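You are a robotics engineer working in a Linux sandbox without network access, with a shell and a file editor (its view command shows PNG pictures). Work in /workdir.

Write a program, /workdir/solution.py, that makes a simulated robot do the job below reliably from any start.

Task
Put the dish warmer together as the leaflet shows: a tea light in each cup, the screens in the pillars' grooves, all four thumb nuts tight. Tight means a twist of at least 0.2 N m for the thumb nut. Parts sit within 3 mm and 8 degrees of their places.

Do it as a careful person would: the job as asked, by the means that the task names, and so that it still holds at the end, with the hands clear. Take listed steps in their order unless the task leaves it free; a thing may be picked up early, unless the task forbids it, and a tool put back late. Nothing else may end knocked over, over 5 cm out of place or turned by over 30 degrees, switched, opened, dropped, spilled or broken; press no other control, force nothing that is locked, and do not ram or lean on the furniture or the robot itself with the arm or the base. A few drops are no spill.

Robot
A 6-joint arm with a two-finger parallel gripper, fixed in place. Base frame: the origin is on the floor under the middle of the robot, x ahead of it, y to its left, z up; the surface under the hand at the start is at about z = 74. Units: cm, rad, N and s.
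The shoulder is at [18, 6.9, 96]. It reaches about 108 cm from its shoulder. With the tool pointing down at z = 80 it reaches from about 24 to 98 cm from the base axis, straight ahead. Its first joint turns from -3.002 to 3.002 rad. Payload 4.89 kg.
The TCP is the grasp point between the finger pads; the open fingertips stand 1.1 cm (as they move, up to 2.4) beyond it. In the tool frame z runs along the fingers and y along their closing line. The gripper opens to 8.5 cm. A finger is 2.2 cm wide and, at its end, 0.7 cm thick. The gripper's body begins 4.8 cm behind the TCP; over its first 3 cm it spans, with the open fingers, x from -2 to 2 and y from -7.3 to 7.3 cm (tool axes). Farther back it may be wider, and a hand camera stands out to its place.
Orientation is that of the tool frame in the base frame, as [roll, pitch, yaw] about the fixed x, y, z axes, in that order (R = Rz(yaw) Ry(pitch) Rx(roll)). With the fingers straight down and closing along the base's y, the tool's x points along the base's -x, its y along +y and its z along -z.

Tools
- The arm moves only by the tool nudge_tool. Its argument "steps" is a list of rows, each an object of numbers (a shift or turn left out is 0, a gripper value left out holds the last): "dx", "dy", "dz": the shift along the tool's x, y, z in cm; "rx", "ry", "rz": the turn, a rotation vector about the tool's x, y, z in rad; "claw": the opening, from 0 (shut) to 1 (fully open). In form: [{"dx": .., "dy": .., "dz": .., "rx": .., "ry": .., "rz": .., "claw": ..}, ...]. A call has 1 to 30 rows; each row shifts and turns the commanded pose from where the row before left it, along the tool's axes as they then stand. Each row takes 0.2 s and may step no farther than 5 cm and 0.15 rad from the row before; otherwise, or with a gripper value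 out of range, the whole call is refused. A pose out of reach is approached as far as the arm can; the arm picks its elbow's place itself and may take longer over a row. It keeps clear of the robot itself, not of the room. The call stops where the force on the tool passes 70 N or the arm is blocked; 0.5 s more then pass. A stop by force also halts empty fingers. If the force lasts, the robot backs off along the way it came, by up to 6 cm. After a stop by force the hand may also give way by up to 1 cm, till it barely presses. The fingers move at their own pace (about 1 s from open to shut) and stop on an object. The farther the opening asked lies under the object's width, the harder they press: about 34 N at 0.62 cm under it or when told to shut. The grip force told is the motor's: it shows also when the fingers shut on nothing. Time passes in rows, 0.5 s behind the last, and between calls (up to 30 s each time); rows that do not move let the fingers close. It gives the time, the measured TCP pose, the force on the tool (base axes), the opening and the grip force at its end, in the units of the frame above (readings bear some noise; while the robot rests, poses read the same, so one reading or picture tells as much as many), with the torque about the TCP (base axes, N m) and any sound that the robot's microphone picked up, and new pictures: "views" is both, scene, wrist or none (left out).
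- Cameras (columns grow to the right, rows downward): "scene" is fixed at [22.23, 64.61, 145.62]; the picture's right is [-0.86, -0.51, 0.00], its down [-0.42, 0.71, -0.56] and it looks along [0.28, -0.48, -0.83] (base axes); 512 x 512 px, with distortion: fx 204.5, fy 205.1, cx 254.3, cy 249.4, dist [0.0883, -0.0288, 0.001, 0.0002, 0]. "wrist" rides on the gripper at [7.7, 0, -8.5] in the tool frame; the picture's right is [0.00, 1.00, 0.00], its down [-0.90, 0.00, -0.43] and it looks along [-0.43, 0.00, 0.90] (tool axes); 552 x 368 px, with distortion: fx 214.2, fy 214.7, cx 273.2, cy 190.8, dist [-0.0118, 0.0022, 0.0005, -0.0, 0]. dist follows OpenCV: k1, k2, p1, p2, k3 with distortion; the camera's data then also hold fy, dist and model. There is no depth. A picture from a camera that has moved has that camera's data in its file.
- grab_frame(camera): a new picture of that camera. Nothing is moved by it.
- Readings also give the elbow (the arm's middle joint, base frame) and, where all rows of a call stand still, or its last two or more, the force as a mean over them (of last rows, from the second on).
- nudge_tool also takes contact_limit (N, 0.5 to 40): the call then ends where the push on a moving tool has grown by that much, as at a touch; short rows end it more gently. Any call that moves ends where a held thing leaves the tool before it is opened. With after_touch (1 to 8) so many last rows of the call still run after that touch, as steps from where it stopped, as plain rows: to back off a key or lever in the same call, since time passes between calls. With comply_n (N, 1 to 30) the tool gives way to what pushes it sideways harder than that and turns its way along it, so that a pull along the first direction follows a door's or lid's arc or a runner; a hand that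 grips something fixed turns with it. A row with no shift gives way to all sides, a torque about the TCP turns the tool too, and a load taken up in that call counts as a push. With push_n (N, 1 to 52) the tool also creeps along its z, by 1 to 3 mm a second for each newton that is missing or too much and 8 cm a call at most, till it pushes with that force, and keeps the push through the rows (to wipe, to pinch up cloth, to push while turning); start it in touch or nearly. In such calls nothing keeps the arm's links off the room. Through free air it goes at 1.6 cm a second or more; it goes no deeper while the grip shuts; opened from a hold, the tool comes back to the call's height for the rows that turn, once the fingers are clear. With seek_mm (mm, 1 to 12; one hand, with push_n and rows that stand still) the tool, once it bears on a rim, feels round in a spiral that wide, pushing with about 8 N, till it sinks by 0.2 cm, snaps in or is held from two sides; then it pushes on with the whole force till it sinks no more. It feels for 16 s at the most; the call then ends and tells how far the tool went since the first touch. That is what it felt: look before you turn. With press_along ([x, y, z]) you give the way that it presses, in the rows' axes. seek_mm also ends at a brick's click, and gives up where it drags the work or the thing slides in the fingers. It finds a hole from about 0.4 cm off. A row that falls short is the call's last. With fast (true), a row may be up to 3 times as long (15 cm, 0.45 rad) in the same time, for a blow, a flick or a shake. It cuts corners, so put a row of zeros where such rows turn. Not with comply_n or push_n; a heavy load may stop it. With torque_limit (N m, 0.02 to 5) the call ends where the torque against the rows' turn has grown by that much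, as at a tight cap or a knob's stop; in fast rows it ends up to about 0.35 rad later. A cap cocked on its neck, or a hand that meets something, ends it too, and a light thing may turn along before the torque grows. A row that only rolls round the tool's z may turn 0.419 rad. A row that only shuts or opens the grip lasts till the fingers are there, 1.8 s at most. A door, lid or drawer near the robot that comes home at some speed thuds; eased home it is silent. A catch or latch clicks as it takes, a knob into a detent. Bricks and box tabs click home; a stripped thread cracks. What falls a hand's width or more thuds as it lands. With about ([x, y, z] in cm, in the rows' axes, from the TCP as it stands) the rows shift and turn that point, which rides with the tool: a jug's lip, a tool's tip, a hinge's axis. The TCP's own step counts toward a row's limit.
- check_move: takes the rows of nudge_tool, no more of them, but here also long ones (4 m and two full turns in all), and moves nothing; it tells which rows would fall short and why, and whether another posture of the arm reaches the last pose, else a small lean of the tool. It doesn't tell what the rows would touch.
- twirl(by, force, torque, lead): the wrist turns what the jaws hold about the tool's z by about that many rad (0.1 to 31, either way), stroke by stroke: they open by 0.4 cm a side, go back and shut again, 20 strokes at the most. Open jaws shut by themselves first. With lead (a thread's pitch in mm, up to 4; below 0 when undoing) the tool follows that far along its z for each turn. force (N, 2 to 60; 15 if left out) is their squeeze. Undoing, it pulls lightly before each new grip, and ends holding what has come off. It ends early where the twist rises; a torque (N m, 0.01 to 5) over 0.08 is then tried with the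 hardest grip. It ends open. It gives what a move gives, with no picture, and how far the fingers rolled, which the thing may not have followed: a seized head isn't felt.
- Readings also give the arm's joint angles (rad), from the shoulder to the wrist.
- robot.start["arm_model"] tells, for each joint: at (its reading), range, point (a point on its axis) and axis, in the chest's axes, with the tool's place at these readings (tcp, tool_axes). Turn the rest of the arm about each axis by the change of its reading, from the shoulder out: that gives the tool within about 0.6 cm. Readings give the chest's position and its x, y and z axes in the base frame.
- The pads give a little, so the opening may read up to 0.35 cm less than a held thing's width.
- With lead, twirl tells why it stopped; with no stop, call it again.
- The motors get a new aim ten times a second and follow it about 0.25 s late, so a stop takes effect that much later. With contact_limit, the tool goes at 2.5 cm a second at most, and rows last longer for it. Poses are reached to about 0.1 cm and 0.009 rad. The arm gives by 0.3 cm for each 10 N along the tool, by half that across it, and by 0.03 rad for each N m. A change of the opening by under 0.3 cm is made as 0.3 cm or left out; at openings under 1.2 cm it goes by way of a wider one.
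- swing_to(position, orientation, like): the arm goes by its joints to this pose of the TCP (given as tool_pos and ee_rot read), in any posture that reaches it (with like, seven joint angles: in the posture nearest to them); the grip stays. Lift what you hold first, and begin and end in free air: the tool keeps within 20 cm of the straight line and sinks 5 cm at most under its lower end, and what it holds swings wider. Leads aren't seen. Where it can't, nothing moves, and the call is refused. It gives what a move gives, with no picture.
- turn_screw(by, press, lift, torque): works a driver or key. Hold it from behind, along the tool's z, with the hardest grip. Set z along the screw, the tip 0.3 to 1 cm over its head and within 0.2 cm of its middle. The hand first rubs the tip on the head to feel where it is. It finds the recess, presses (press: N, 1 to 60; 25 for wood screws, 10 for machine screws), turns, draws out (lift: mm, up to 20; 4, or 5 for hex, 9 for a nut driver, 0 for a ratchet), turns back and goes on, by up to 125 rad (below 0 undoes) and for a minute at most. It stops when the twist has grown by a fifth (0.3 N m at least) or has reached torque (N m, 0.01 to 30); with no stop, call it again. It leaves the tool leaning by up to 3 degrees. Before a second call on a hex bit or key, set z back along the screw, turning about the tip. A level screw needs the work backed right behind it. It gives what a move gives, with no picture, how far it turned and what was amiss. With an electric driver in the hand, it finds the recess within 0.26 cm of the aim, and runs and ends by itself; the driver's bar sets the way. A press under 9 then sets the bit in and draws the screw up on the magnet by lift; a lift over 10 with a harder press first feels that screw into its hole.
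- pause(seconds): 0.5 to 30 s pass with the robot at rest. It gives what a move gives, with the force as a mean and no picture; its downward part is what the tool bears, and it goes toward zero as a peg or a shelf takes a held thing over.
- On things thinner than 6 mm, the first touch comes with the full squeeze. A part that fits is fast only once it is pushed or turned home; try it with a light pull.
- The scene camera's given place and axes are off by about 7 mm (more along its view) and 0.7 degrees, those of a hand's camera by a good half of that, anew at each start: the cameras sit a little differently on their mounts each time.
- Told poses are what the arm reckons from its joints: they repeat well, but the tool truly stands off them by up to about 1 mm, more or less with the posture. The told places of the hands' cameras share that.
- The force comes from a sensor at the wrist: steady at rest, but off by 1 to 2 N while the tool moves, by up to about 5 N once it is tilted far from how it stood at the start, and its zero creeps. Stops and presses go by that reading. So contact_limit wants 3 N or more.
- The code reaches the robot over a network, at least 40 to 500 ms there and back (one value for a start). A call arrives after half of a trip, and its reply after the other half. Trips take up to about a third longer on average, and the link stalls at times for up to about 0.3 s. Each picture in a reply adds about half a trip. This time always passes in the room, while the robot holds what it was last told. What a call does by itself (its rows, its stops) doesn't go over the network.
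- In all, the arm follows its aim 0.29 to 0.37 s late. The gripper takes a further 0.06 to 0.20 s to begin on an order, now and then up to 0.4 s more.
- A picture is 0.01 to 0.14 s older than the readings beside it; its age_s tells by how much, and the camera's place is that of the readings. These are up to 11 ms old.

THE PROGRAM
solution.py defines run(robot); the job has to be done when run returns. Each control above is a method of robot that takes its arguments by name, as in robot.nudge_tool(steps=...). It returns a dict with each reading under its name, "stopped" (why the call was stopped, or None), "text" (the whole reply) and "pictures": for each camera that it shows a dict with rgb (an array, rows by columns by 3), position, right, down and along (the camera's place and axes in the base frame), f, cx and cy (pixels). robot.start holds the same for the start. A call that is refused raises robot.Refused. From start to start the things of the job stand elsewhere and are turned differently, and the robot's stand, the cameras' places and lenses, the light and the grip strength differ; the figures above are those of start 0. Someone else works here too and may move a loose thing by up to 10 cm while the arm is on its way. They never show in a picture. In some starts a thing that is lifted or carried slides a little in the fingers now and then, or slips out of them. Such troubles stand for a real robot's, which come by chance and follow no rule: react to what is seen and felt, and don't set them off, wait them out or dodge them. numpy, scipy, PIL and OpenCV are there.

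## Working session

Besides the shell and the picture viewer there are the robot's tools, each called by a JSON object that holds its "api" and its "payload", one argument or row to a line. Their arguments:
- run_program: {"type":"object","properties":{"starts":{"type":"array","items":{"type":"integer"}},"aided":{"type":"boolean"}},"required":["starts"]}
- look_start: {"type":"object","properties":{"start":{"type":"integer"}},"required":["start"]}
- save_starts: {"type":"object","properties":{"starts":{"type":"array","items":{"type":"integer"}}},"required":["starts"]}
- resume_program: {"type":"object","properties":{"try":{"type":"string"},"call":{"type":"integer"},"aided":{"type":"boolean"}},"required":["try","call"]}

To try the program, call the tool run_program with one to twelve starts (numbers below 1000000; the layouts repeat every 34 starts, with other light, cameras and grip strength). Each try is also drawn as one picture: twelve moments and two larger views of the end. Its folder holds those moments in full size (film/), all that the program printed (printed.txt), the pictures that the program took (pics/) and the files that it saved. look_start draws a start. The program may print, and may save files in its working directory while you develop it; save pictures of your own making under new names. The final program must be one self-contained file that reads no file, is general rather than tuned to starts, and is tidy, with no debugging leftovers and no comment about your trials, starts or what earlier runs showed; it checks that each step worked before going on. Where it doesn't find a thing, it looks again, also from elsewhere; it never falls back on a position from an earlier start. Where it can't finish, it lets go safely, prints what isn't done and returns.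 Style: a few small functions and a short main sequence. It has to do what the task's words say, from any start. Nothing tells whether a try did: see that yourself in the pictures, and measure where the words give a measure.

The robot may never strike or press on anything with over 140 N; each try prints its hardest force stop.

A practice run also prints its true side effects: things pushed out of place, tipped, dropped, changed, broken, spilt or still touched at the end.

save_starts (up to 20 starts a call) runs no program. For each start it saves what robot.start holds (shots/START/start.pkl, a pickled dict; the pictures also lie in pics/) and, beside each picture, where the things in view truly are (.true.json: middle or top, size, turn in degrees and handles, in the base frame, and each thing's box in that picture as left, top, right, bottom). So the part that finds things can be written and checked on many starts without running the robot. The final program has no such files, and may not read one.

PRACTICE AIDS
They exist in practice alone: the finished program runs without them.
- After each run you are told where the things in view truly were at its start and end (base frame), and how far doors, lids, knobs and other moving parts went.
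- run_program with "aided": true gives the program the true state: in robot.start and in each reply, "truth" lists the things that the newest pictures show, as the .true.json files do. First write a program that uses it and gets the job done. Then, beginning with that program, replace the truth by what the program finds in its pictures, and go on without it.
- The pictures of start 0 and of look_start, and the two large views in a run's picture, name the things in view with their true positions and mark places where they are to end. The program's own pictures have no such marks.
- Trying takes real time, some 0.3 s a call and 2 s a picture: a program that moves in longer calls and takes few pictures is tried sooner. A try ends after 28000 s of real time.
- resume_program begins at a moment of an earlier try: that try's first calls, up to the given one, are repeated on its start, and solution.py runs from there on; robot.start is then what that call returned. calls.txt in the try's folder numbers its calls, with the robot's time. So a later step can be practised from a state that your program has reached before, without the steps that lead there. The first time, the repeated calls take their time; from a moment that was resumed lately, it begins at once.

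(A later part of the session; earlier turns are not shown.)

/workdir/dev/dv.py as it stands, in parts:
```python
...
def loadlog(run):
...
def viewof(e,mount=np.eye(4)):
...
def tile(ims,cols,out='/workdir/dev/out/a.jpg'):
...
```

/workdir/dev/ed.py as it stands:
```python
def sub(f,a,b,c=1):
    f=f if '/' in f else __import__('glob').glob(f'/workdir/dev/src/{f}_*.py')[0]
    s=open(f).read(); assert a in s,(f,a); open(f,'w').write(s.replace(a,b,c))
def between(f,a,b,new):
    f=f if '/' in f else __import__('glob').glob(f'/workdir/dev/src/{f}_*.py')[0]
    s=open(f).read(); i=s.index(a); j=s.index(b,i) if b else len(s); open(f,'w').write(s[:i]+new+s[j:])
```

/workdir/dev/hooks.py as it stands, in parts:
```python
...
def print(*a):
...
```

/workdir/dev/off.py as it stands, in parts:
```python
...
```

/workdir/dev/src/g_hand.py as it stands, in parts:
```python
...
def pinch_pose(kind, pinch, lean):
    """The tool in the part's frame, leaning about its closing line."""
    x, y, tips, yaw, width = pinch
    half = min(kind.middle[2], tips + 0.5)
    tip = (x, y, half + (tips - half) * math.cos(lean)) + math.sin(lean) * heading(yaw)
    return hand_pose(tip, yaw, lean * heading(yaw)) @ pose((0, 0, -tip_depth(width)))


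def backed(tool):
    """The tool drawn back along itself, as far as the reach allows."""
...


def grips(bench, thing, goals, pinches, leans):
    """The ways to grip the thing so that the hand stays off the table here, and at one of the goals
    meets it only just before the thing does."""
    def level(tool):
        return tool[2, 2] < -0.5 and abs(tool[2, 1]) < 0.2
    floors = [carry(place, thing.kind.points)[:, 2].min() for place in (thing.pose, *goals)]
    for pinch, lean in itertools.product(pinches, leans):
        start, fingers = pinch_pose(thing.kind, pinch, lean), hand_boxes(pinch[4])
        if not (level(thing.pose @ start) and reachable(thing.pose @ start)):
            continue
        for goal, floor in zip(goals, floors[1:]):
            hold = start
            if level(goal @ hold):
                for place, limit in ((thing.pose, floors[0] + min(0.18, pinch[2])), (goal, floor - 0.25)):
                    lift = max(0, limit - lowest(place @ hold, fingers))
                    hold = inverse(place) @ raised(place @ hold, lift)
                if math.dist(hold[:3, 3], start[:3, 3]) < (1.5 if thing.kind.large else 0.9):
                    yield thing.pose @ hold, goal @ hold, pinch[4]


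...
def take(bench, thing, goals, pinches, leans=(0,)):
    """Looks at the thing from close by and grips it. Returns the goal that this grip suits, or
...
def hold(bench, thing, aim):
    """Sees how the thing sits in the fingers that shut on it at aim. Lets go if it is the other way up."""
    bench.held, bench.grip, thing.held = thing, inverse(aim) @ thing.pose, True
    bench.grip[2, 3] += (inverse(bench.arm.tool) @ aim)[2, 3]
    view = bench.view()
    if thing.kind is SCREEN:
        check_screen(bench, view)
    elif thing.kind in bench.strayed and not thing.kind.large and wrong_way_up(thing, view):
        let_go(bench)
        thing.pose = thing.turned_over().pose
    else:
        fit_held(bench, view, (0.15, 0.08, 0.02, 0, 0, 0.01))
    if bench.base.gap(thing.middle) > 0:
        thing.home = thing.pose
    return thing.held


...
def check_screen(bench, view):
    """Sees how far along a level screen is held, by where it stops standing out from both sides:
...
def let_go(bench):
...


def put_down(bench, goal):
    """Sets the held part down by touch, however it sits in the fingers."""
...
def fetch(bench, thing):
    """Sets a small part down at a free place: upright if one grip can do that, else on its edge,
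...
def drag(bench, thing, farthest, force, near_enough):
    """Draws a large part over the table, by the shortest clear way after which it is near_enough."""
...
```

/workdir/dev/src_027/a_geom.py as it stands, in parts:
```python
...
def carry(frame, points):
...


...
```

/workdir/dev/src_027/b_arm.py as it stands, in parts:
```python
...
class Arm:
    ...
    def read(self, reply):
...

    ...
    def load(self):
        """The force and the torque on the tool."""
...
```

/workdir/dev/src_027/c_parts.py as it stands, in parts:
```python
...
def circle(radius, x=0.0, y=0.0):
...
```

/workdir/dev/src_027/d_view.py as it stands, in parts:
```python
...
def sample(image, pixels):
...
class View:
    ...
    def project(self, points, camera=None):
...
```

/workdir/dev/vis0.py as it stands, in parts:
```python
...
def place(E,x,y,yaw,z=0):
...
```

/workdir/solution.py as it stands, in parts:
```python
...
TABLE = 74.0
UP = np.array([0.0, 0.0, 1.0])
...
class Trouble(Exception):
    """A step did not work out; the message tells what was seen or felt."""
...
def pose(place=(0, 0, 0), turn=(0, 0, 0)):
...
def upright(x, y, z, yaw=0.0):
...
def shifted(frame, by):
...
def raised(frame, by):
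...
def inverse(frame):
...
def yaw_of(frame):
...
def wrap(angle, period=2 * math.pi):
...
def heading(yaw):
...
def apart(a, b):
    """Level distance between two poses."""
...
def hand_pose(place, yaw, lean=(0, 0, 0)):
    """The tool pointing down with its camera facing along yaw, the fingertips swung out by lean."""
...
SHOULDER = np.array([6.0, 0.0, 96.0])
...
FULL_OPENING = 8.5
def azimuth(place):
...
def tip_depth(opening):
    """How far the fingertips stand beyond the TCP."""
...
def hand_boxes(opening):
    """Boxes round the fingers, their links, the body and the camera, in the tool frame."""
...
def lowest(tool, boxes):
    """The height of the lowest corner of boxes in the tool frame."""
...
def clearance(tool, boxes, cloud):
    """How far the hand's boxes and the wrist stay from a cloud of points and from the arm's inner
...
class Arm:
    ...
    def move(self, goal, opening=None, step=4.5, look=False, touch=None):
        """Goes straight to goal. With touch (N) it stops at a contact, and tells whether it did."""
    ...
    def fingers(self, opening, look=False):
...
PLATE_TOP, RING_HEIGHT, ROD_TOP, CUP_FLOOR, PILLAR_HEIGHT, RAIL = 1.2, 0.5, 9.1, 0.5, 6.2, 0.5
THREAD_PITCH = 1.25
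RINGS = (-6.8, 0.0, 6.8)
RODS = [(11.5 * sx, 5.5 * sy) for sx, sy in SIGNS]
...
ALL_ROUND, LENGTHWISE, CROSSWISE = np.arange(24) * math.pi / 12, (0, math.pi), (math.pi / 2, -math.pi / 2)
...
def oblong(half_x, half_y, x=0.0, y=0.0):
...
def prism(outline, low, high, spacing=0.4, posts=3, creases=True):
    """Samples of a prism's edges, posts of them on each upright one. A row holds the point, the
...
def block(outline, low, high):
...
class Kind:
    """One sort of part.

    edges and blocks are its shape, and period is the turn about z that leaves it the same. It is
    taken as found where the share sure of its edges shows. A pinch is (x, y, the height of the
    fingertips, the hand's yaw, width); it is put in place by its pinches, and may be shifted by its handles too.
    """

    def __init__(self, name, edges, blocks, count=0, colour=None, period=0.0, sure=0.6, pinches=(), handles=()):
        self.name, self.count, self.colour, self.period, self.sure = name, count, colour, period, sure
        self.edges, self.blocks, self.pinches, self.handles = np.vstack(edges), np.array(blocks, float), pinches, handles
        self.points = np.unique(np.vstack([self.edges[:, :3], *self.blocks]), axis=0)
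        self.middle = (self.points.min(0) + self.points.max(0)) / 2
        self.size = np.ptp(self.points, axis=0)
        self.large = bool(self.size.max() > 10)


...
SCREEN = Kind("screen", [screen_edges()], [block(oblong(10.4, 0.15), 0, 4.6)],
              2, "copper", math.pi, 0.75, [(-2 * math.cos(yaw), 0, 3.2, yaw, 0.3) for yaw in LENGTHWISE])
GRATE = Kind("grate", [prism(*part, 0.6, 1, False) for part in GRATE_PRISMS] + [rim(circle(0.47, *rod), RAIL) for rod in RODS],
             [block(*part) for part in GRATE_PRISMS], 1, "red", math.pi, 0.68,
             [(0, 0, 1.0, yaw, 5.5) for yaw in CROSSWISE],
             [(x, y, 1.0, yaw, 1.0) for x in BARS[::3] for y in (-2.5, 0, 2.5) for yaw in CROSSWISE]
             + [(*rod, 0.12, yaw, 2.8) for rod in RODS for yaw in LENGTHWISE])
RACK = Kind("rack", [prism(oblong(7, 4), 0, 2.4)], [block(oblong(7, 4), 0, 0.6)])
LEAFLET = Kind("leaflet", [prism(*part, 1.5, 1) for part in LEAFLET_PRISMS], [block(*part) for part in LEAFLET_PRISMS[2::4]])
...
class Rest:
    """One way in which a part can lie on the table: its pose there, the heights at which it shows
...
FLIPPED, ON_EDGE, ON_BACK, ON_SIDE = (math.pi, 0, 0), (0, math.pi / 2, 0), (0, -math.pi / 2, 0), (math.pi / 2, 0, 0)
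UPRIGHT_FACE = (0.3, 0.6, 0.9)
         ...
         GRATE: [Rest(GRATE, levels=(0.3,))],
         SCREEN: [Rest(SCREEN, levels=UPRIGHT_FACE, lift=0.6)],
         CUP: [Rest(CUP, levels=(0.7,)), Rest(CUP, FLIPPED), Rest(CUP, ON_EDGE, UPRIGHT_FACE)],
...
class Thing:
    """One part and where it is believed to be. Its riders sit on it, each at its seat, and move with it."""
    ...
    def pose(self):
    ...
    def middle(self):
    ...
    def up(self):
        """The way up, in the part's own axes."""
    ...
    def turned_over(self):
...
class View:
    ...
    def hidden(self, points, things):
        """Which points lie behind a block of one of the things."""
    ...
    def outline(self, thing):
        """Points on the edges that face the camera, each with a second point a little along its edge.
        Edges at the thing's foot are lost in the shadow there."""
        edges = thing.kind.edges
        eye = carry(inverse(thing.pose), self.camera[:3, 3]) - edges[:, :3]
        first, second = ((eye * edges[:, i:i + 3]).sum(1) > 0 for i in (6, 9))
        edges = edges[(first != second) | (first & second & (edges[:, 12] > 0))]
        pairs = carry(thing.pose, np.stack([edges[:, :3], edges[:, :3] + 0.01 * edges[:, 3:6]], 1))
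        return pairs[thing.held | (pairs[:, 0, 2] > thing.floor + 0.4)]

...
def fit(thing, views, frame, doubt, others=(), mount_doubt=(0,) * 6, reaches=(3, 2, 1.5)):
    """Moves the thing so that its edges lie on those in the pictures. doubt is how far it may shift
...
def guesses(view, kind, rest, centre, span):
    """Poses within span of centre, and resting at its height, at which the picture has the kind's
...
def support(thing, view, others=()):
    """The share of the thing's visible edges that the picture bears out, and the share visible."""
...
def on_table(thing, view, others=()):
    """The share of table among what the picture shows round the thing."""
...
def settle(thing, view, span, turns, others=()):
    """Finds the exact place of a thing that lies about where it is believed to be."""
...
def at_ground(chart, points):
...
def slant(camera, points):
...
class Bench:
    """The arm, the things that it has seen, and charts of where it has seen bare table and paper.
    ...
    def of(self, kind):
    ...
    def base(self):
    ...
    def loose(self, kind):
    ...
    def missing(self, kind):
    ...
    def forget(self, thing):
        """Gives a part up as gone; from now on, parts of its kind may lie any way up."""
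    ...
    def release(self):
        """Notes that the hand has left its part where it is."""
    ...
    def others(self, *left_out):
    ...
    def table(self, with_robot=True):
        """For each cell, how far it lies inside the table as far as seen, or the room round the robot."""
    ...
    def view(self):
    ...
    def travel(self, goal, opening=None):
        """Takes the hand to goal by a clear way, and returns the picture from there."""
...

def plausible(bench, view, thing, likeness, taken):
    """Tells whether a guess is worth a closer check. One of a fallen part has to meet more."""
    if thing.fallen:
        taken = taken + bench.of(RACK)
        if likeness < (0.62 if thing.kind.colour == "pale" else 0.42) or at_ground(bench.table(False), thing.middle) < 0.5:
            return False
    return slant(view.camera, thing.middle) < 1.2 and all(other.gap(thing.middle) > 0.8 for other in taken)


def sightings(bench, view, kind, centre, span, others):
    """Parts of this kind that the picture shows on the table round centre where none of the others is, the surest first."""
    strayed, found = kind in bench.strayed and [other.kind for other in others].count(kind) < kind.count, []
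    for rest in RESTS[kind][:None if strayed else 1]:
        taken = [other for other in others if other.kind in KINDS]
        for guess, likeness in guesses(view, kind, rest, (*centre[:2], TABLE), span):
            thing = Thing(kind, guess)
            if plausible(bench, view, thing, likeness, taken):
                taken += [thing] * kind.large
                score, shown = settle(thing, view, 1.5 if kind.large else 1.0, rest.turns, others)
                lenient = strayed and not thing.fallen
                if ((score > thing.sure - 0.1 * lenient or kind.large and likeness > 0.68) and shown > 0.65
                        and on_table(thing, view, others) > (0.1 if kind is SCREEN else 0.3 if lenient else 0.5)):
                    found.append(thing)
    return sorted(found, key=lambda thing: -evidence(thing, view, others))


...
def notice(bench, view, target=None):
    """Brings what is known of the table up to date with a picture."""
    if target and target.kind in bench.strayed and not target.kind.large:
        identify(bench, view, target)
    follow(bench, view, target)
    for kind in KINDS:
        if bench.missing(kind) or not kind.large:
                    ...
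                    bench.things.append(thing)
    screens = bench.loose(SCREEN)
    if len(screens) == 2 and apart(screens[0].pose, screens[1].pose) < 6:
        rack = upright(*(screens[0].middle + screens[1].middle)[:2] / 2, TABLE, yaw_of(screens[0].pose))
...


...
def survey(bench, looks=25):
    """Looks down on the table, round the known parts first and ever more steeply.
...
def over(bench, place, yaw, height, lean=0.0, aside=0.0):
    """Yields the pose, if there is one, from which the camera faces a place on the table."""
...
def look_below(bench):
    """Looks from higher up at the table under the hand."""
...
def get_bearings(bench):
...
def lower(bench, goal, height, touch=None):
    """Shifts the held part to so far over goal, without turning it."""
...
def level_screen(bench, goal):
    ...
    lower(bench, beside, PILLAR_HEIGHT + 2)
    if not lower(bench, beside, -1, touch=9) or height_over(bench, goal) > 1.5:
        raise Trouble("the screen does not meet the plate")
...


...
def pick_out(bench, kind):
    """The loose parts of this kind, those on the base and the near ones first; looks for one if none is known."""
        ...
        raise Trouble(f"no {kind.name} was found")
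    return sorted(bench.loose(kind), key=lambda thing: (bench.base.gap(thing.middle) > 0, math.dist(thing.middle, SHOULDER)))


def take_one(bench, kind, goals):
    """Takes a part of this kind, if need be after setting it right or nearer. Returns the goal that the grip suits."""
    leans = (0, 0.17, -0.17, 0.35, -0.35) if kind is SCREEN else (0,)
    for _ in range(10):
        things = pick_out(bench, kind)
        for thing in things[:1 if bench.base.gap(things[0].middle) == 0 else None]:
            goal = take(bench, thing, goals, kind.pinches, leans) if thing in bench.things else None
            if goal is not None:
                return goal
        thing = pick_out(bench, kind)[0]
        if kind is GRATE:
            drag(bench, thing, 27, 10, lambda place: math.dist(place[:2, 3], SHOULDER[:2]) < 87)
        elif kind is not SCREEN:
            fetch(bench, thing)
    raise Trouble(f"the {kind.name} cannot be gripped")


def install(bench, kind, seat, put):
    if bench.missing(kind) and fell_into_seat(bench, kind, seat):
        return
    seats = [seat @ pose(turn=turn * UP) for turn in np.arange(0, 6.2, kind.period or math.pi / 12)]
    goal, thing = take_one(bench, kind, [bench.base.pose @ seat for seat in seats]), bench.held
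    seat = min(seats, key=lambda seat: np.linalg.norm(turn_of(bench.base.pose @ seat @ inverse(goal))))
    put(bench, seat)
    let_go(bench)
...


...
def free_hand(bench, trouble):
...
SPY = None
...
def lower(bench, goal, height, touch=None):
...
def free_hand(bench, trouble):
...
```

View /workdir/dev/out/a.jpg

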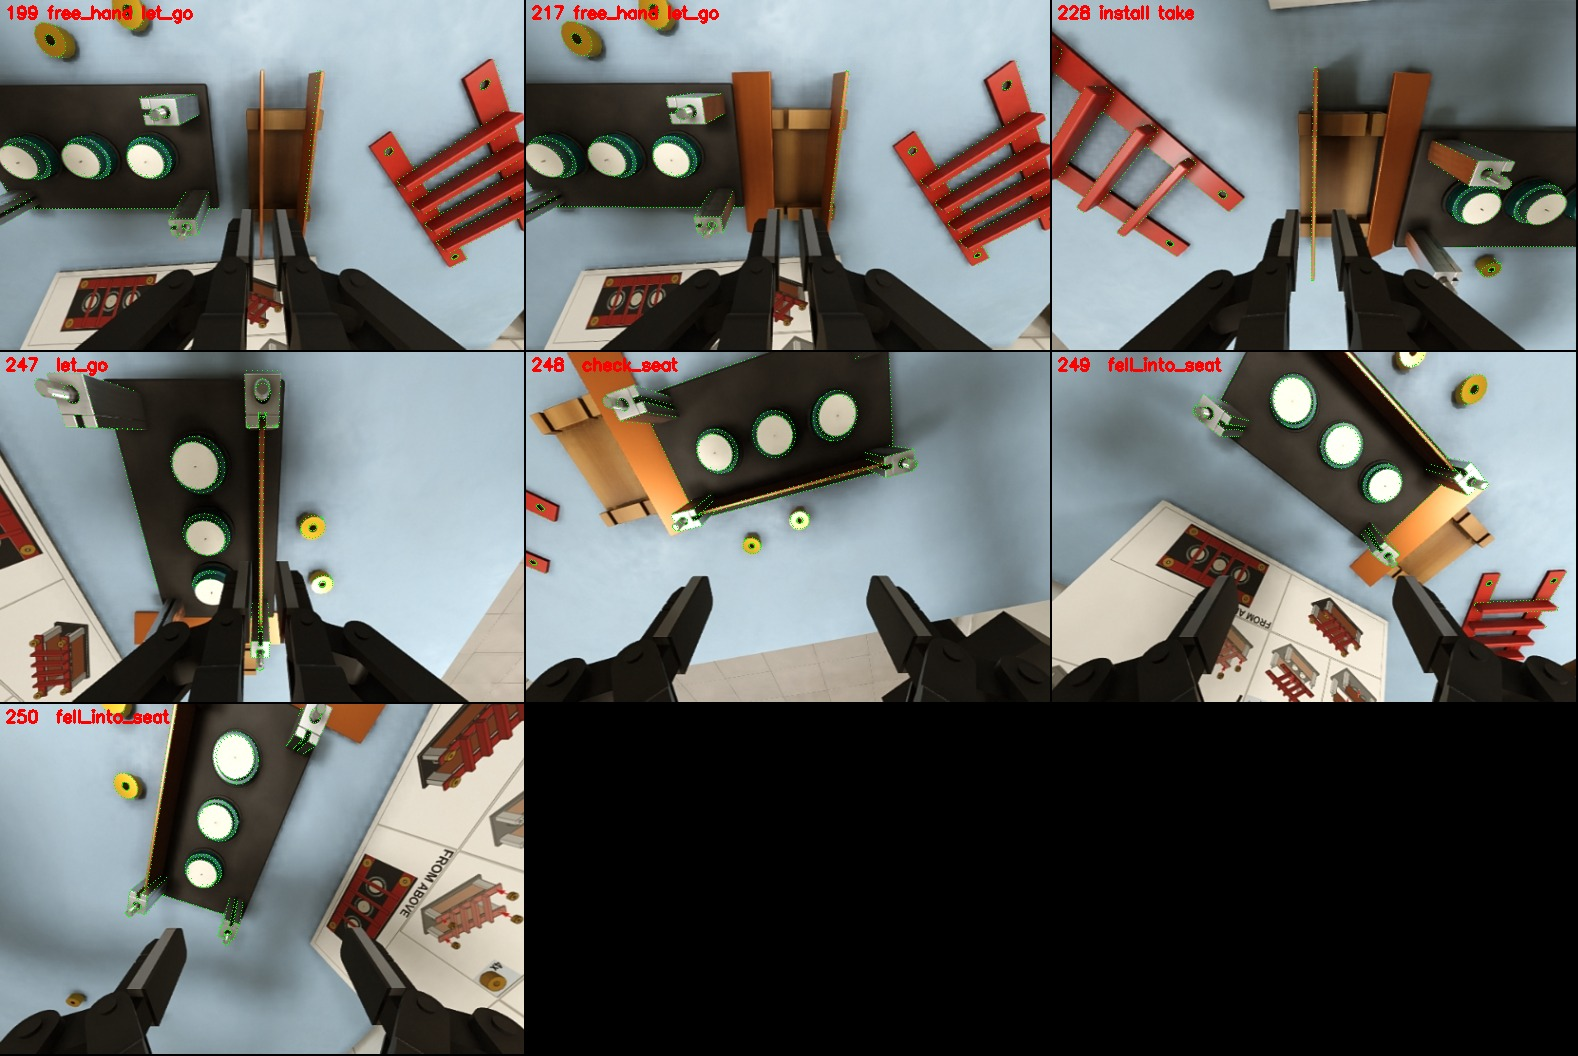

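```bash
cd /workdir && cat > dev/k29.py <<'E'
exec(open('/workdir/dev/off.py').read())
L=loadlog('028_start50'); S=pickle.load(open('runs/028_start50/state.pkl','rb'))
R=[p for n,p,_,_ in [e for e in L if e['n']==195][0]['world']['things'] if n=='rack'][0]
ims=[]
for n,z in ((228,2.4),(228,0.6),(217,2.4),(248,2.4)):
    e=[e for e in L if e['n']==n][0]; v=viewof(e,S['mount'])
    g=np.dstack([*np.meshgrid(np.arange(-12,12,0.04),np.arange(-9,9,0.04)),np.full((450,600),z)])
    im=sample(v.picture['rgb'],v.project(carry(R,g)))[...,::-1].copy()
    for x in range(-12,12):
        for y in range(-9,9): cv2.circle(im,(int((x+12)*25),int((y+9)*25)),2 if x==0 or y==0 else 1,(0,255,0),-1)
    ims.append(im)
tile(ims,2)
E
python3 dev/k29.py; ls shots | head -3; python3 -c "
import json,glob
t=json.load(open(glob.glob('/workdir/shots/0/pics/*scene*.true.json')[0]))
t=t if isinstance(t,list) else t.get('things',t)
for x in t:
    if 'screen' in x['name'] or 'rack' in x['name'] or 'stand' in x['name']: print(x)
"
```

```text
0
1
10
{'name': 'wind screen', 'centre': [64.0, 44.0, 76.9], 'size': [20.8, 0.3, 4.6], 'yaw': 0.0, 'tilt': 0, 'foot_top_z': [74.6, 79.2], 'box': [167, 253, 212, 283]}
{'name': 'wind screen', 'centre': [64.0, 39.0, 76.9], 'size': [20.8, 0.3, 4.6], 'yaw': 0.0, 'tilt': 0, 'foot_top_z': [74.6, 79.2], 'box': [176, 244, 221, 274]}
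```

View /workdir/dev/out/a.jpg

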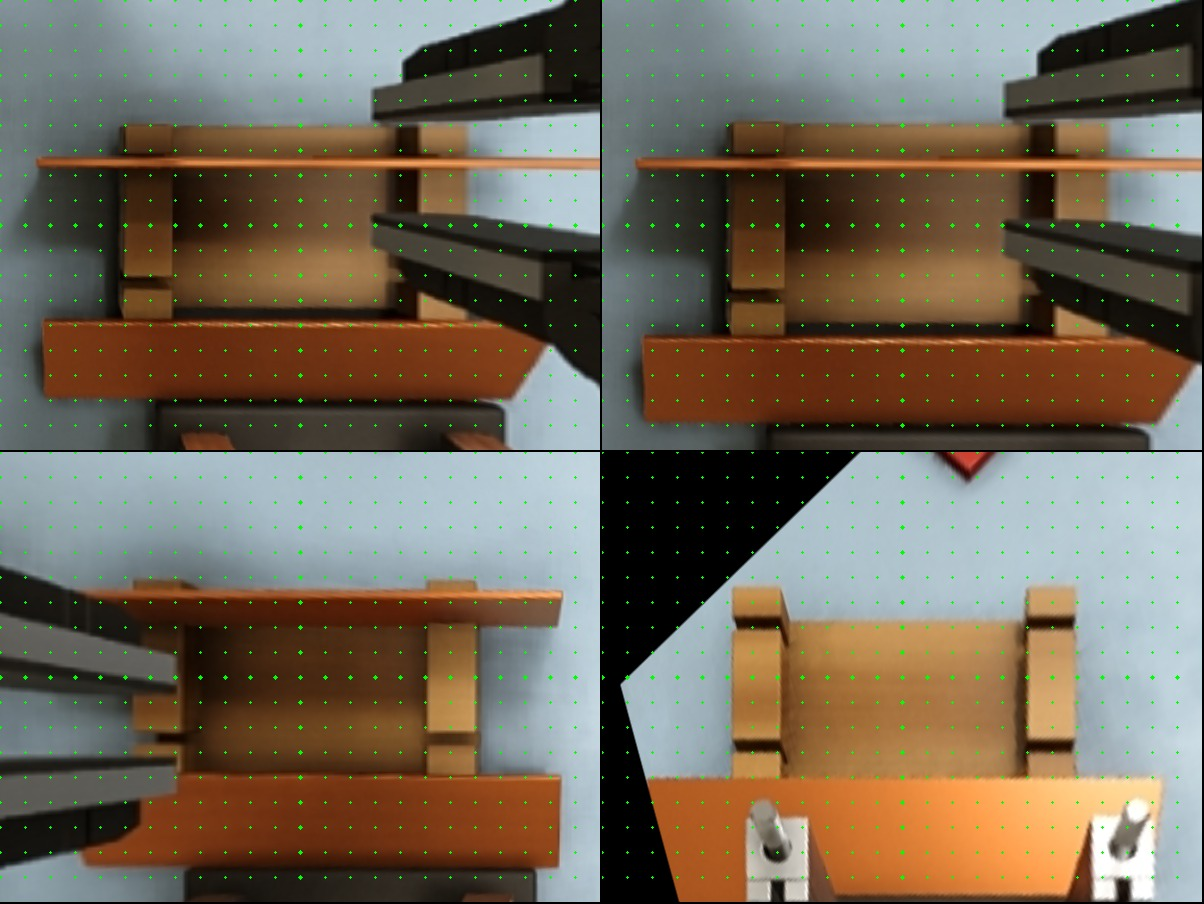

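```bash
cd /workdir && cp -r dev/src dev/src_028 && python3 - <<'E'
import sys; sys.path.insert(0,'dev')
from ed import *
# parts
sub('c','''RACK = Kind("rack", [prism(oblong(7, 4), 0, 2.4)], [block(oblong(7, 4), 0, 0.6)])''',
'''RACK = Kind("rack", [prism(oblong(7, y), 0, 0.6) for y in (1, 2, 3, 4)] + [prism(oblong(1, 4, x), 0, RACK_TOP) for x in (-6, 6)],
            [block(oblong(7, 4), 0, 0.6)])''')
sub('c','THREAD_PITCH = 1.25\n','THREAD_PITCH, RACK_TOP = 1.25, 2.1\nSLOTS = [upright(0, y, 0.6) for y in (-2.5, 2.5)]\n')
sub('c','''SCREEN: [Rest(SCREEN, levels=UPRIGHT_FACE, lift=0.6)],''','''SCREEN: [Rest(SCREEN, levels=UPRIGHT_FACE, lift=0.6), Rest(SCREEN, ON_SIDE, lift=0.5)],''')
sub('c','''[(-2 * math.cos(yaw), 0, 3.2, yaw, 0.3) for yaw in LENGTHWISE])''','''[(-2 * math.cos(yaw), 0, 3.2, yaw, 0.3) for yaw in LENGTHWISE],
              [(x, -2.3, -0.12, yaw, 4.6, -math.pi / 2) for x in (0, -3, 3) for yaw in LENGTHWISE])''')
sub('c','''A pinch is (x, y, the height of the
    fingertips, the hand's yaw, width); it is put in place by its pinches, and may be shifted by its handles too.''',
'''A pinch is (x, y, the height of the
    fingertips, the hand's yaw, width, and maybe a roll of all that about x). It is put in place by
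    its pinches, and may be shifted by its handles too.''')
# view
sub('d','''        return pairs[thing.held | (pairs[:, 0, 2] > thing.floor + 0.4)]''','''        return pairs[thing.held | (thing.fallen and thing.kind is SCREEN) | (pairs[:, 0, 2] > thing.floor + 0.4)]''')
# hand
sub('g','''    x, y, tips, yaw, width = pinch
    half = min(kind.middle[2], tips + 0.5)''','''    x, y, tips, yaw, width, roll = (*pinch, 0)[:6]
    half = min(kind.middle[2], tips + 0.5)''')
sub('g','''    return hand_pose(tip, yaw, lean * heading(yaw)) @ pose((0, 0, -tip_depth(width)))''','''    return pose(turn=(roll, 0, 0)) @ hand_pose(tip, yaw, lean * heading(yaw)) @ pose((0, 0, -tip_depth(width)))''')
sub('g','floors[0] + min(0.18, pinch[2])','floors[0] + np.clip(pinch[2], 0, 0.18)')
sub('g','''    if thing.kind is SCREEN:
        check_screen(bench, view)''','''    if thing.kind is SCREEN and bench.arm.opening < 1:
        check_screen(bench, view)''')
sub('g','''    if bench.base.gap(thing.middle) > 0:
        thing.home = thing.pose''','''    if bench.base.gap(thing.middle) > 0:
        thing.home = thing.pose''')
# bench
between('f','def plausible(','def sightings(','''def plausible(bench, view, thing, likeness, taken):
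    """Tells whether a guess is worth a closer check. One of a fallen part has to meet more.
    A screen stands only in the rack's slots, but may have fallen onto anything."""
    if thing.fallen:
        taken = taken + bench.of(RACK)
        if likeness < (0.62 if thing.kind.colour == "pale" else 0.42) or at_ground(bench.table(False), thing.middle) < 0.5:
            return False
    if thing.kind is SCREEN:
        taken = [other for other in taken if other.kind is SCREEN or not thing.fallen]
        slots = [Thing(SCREEN, rack.pose @ slot) for rack in bench.of(RACK) for slot in SLOTS]
        if view.hidden(thing.middle[None], taken)[0] if thing.fallen else slots and min(s.gap(thing.middle) for s in slots) > 0.7:
            return False
    return slant(view.camera, thing.middle) < 1.2 and all(other.gap(thing.middle) > 0.8 for other in taken)


''')
sub('f','''                        and on_table(thing, view, others) > (0.1 if kind is SCREEN else 0.3 if lenient else 0.5)):''',
'''                        and (kind is SCREEN and thing.fallen
                             or on_table(thing, view, others) > (0.1 if kind is SCREEN else 0.3 if lenient else 0.5))):''')
sub('f','''    if len(screens) == 2 and apart(screens[0].pose, screens[1].pose) < 6:''','''    if len(screens) == 2 and apart(screens[0].pose, screens[1].pose) < 6 and not (bench.calibrated and SCREEN in bench.strayed):''')
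open('dev/src/g_hand.py','a').write('''# ---------------------------------------------------------------- a fallen screen

SCOOP_OPENING, SCOOP_SLOPE = 3.0, 0.8
SCREEN_LEANS = (0, 0.17, -0.17, 0.35, -0.35)


def fit_fallen(screen, views, others):
    """Fits a screen that may lean on something to the pictures, and tells how well they bear it out."""
    options = []
    for roll, floor in itertools.product(np.arange(-3, 5) * math.pi / 8, (0, 1.2, 2.4)):
        rest = Rest(SCREEN, (roll, 0, 0), (0.5,), floor)
        for guess, _ in guesses(views[-1], SCREEN, rest, (*screen.middle[:2], TABLE), 4)[:3]:
            thing = Thing(SCREEN, guess)
            if screen.gap(thing.middle) < 3 and not views[-1].hidden(thing.middle[None], others)[0]:
                settle(thing, views[-1], 1.0, rest.turns, others)
                frame = upright(*thing.middle, yaw_of(thing.pose))
                fit(thing, views, frame, (0.5, 0.5, 1, 0.3, 0.1, 0.05), others, reaches=(9, 6, 4, 3, 2, 1.5))
                options.append((np.mean([support(thing, view, others)[0] for view in views]), thing))
                break
    score, thing = max(options, key=lambda option: option[0], default=(0, screen))
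    screen.pose = thing.pose if thing.up[2] > 0 else thing.turned_over().pose
    screen.pose = screen.pose @ pose(turn=math.pi * (screen.up[1] < 0) * UP)
    return score


def measure_fallen(bench, screen):
    yaw = azimuth(screen.middle) + wrap(yaw_of(screen.pose) - azimuth(screen.middle), math.pi)
    views = [bench.travel(tool, FULL_OPENING) for aside in (-8, 8, 0) for tool in over(bench, screen.middle, yaw, 17, 0, aside)]
    if not views or fit_fallen(screen, views, bench.others(screen)) < 0.45:
        bench.forget(screen)
        raise Trouble("the fallen screen does not show clearly")


def scoops(bench, screen, lying, goals):
    """The ways to slide one finger under the screen's upper edge and tip it up about the lower one.
    Each is the tool's pose under the edge, its pose for shutting, the screen's pose then, and a goal."""
    cloud, boxes = bench.cloud(screen), hand_boxes(SCOOP_OPENING)

    def clear(*tools):
        return all(lowest(tool, boxes) > TABLE + 0.05 and clearance(tool, boxes, cloud) > 0.05 for tool in tools)

    sides = [side for side in (lying, Thing(SCREEN, lying).turned_over().pose) if side[2, 2] > -0.15]
    for (depth, gap), lean, side, pinch in itertools.product(((0, 0.8), (0.2, 0.45), (0.6, 0.35)), SCREEN_LEANS, sides, SCREEN.pinches):
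        way, grip = np.sign(side[2, 1]), pinch_pose(SCREEN, pinch, lean)
        tipped = side @ pose(turn=(-way * max(0, SCOOP_SLOPE - math.asin(side[2, 2])), 0, 0))
        aside = way * tipped[:3, 1] * (SCOOP_OPENING / 2 - 0.15 - gap) + depth * tipped[:3, 2]
        under = shifted(tipped @ grip, (side - tipped)[:3, 2] * SCREEN.size[2] + aside)
        if clear(under, backed(under), tipped @ grip, raised(tipped @ grip, 3)):
            for goal in goals:
                if all(clearance(raised(goal @ grip, z), hand_boxes(1.4), cloud) > 0.5 for z in (1, 9)):
                    yield under, tipped @ grip, tipped, goal


def scoop(bench, screen, goals):
    """Grips a fallen screen by its faces. Returns the goal that the grip suits, or None where there is no such grip."""
    arm = bench.arm
    measure_fallen(bench, screen)
    for under, shut, tipped, goal in scoops(bench, screen, screen.pose, goals):
        bench.travel(backed(under), SCOOP_OPENING)
        arm.move(under, step=1, touch=6)
        arm.move(shut, step=0.7)
        arm.fingers(0)
        arm.move(raised(arm.aim, 1.5), step=1, look=True)
        screen.pose = raised(tipped, 1.5)
        if arm.opening > 0.7:
            raise Trouble("the fingers did not get the fallen screen by its faces")
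        hold(bench, screen, arm.aim)
        screen.home = max((rack.pose @ slot for rack in bench.of(RACK) for slot in SLOTS), default=screen.home,
                          key=lambda place: min(apart(place, other.pose) for other in bench.others(screen) if other.kind is not RACK))
        return goal


def lay_on_rack(bench, screen, goals):
    """Takes a fallen screen by its long edges and lays it on the rack, one edge jutting out for the finger."""
    places = [rack.pose @ upright(0, 0, RACK_TOP + 0.15, yaw) @ pose((0, y, 0), ON_SIDE)
              for rack in bench.of(RACK) for yaw in LENGTHWISE for y in (-0.8, 5.4)]
    places = [place for place in places if any(scoops(bench, screen, place, goals))]
    goal = take(bench, screen, places, SCREEN.handles, SCREEN_LEANS)
    if goal is None:
        raise Trouble("there is no room to grip the fallen screen")
    put_down(bench, goal)


''')
between('h','def take_one(','def install(','''def take_one(bench, kind, goals):
    """Takes a part of this kind, if need be after setting it right or nearer. Returns the goal that the grip suits."""
    for _ in range(10):
        things = pick_out(bench, kind)
        for thing in things[:1 if bench.base.gap(things[0].middle) == 0 else None]:
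            if thing not in bench.things:
                continue
            if kind is SCREEN and thing.fallen:
                goal = scoop(bench, thing, goals)
            else:
                goal = take(bench, thing, goals, kind.pinches, SCREEN_LEANS if kind is SCREEN else (0,))
            if goal is not None:
                return goal
        thing = pick_out(bench, kind)[0]
        if kind is GRATE:
            drag(bench, thing, 27, 10, lambda place: math.dist(place[:2, 3], SHOULDER[:2]) < 87)
        elif kind is not SCREEN:
            fetch(bench, thing)
        elif thing.fallen:
            lay_on_rack(bench, thing, goals)
    raise Trouble(f"the {kind.name} cannot be gripped")


''')
sub('h','''key=lambda thing: (bench.base.gap(thing.middle) > 0, math.dist(thing.middle, SHOULDER)))''','''key=lambda thing: (bench.base.gap(thing.middle) > 0, thing.fallen, math.dist(thing.middle, SHOULDER)))''')
sub('h','''    if not lower(bench, beside, -1, touch=9) or''','''    if not lower(bench, beside, -2.2, touch=9) or''')
E
tail -c 300 dev/src_028/g_hand.py | cat -A | tail -5; cat dev/build.sh
cat > dev/exp_screen.py <<'E'

# ---- experiment: drop screens and try to get them again
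def run_exp(robot):
    bench = Bench(robot); get_bearings(bench); arm = bench.arm
    rng = np.random.default_rng(int(abs(bench.base.middle[0]) * 100) + 1)
    def truth(tag):
        SPY.grab_frame(camera='scene')
        print(tag, [(t['centre'], t['tilt'], t['yaw'], t['foot_top_z']) for t in SPY.truth if t['name'] == 'wind screen'])
    goals = [bench.base.pose @ upright(0, 5.5, PLATE_TOP, yaw) for yaw in LENGTHWISE]
    drops = 0
    for k in range(12):
        try:
            if bench.missing(SCREEN): any(not bench.missing(SCREEN) for _ in survey(bench, 6))
            if drops:
                fallen = [s for s in bench.loose(SCREEN) if s.fallen]
                print('known', [(s.middle.round(1).tolist(), s.up.round(2).tolist()) for s in bench.loose(SCREEN)])
                if not fallen and bench.missing(SCREEN): print('NOT FOUND'); break
                _po = pick_out
                if fallen: globals()['pick_out'] = lambda b, k: [s for s in _po(b, k) if s.fallen] or _po(b, k)
            try: take_one(bench, SCREEN, goals)
            finally:
                if drops: globals()['pick_out'] = _po
            arm.move(raised(arm.aim, 3), step=1.5)
            if drops:
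                bench.travel(raised(bench.held.home @ inverse(bench.grip), 5)); truth('GOT')
                print('believed', bench.held.middle.round(2))
            if drops == 3: put_down(bench, bench.held.home); truth('put back'); break
            drops += 1
            if rng.random() < 0.65:
                arm.move(raised(arm.aim, rng.uniform(0, 9)))
                if rng.random() < 0.6: arm.move(shifted(arm.aim, rng.uniform(0, 0.4) * (bench.base.middle - arm.aim[:3, 3]) * (1, 1, 0)) @ pose(turn=(0, 0, rng.uniform(-0.4, 0.4))))
            else: arm.move(shifted(arm.aim, (*rng.uniform(-0.4, 0.4, 2), 0)))
            print('drop from', carry(inverse(bench.of(RACK)[0].pose), arm.aim[:3, 3]).round(1))
            arm.fingers(1.0); bench.forget(bench.held); bench.release(); robot.pause(seconds=2); truth('fell')
            let_go(bench); look_below(bench)
        except Trouble as t:
            print('Trouble', t); truth('then'); bench.troubles += 1
            if bench.troubles > 4: break
            try: free_hand(bench, t); look_below(bench)
            except Trouble as t: print('Trouble again', t)
_run = run_exp
_ff = fit_fallen
def fit_fallen(screen, views, others):
    s = _ff(screen, views, others); print('measured', round(s, 2), screen.middle.round(2), screen.up.round(2), round(math.degrees(yaw_of(screen.pose)), 1), 'floor', round(screen.floor, 2)); return s
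_lr = lay_on_rack
def lay_on_rack(*a): print('lay_on_rack'); _lr(*a)
E
dev/build.sh && cat dev/exp_screen.py >> solution.py && python3 -c "import solution"
```

```text
            thing.pose = upright(*thing.pose[:2, 3], TABLE, yaw_of(thing.pose))$
            return$
    raise Trouble(f"there is no clear way to draw the {thing.kind.name} nearer")$
$
$
#!/bin/sh
cd /workdir; cat dev/src/*.py dev/hooks.py > solution.py; python -c "import solution"; rm -rf __pycache__
```

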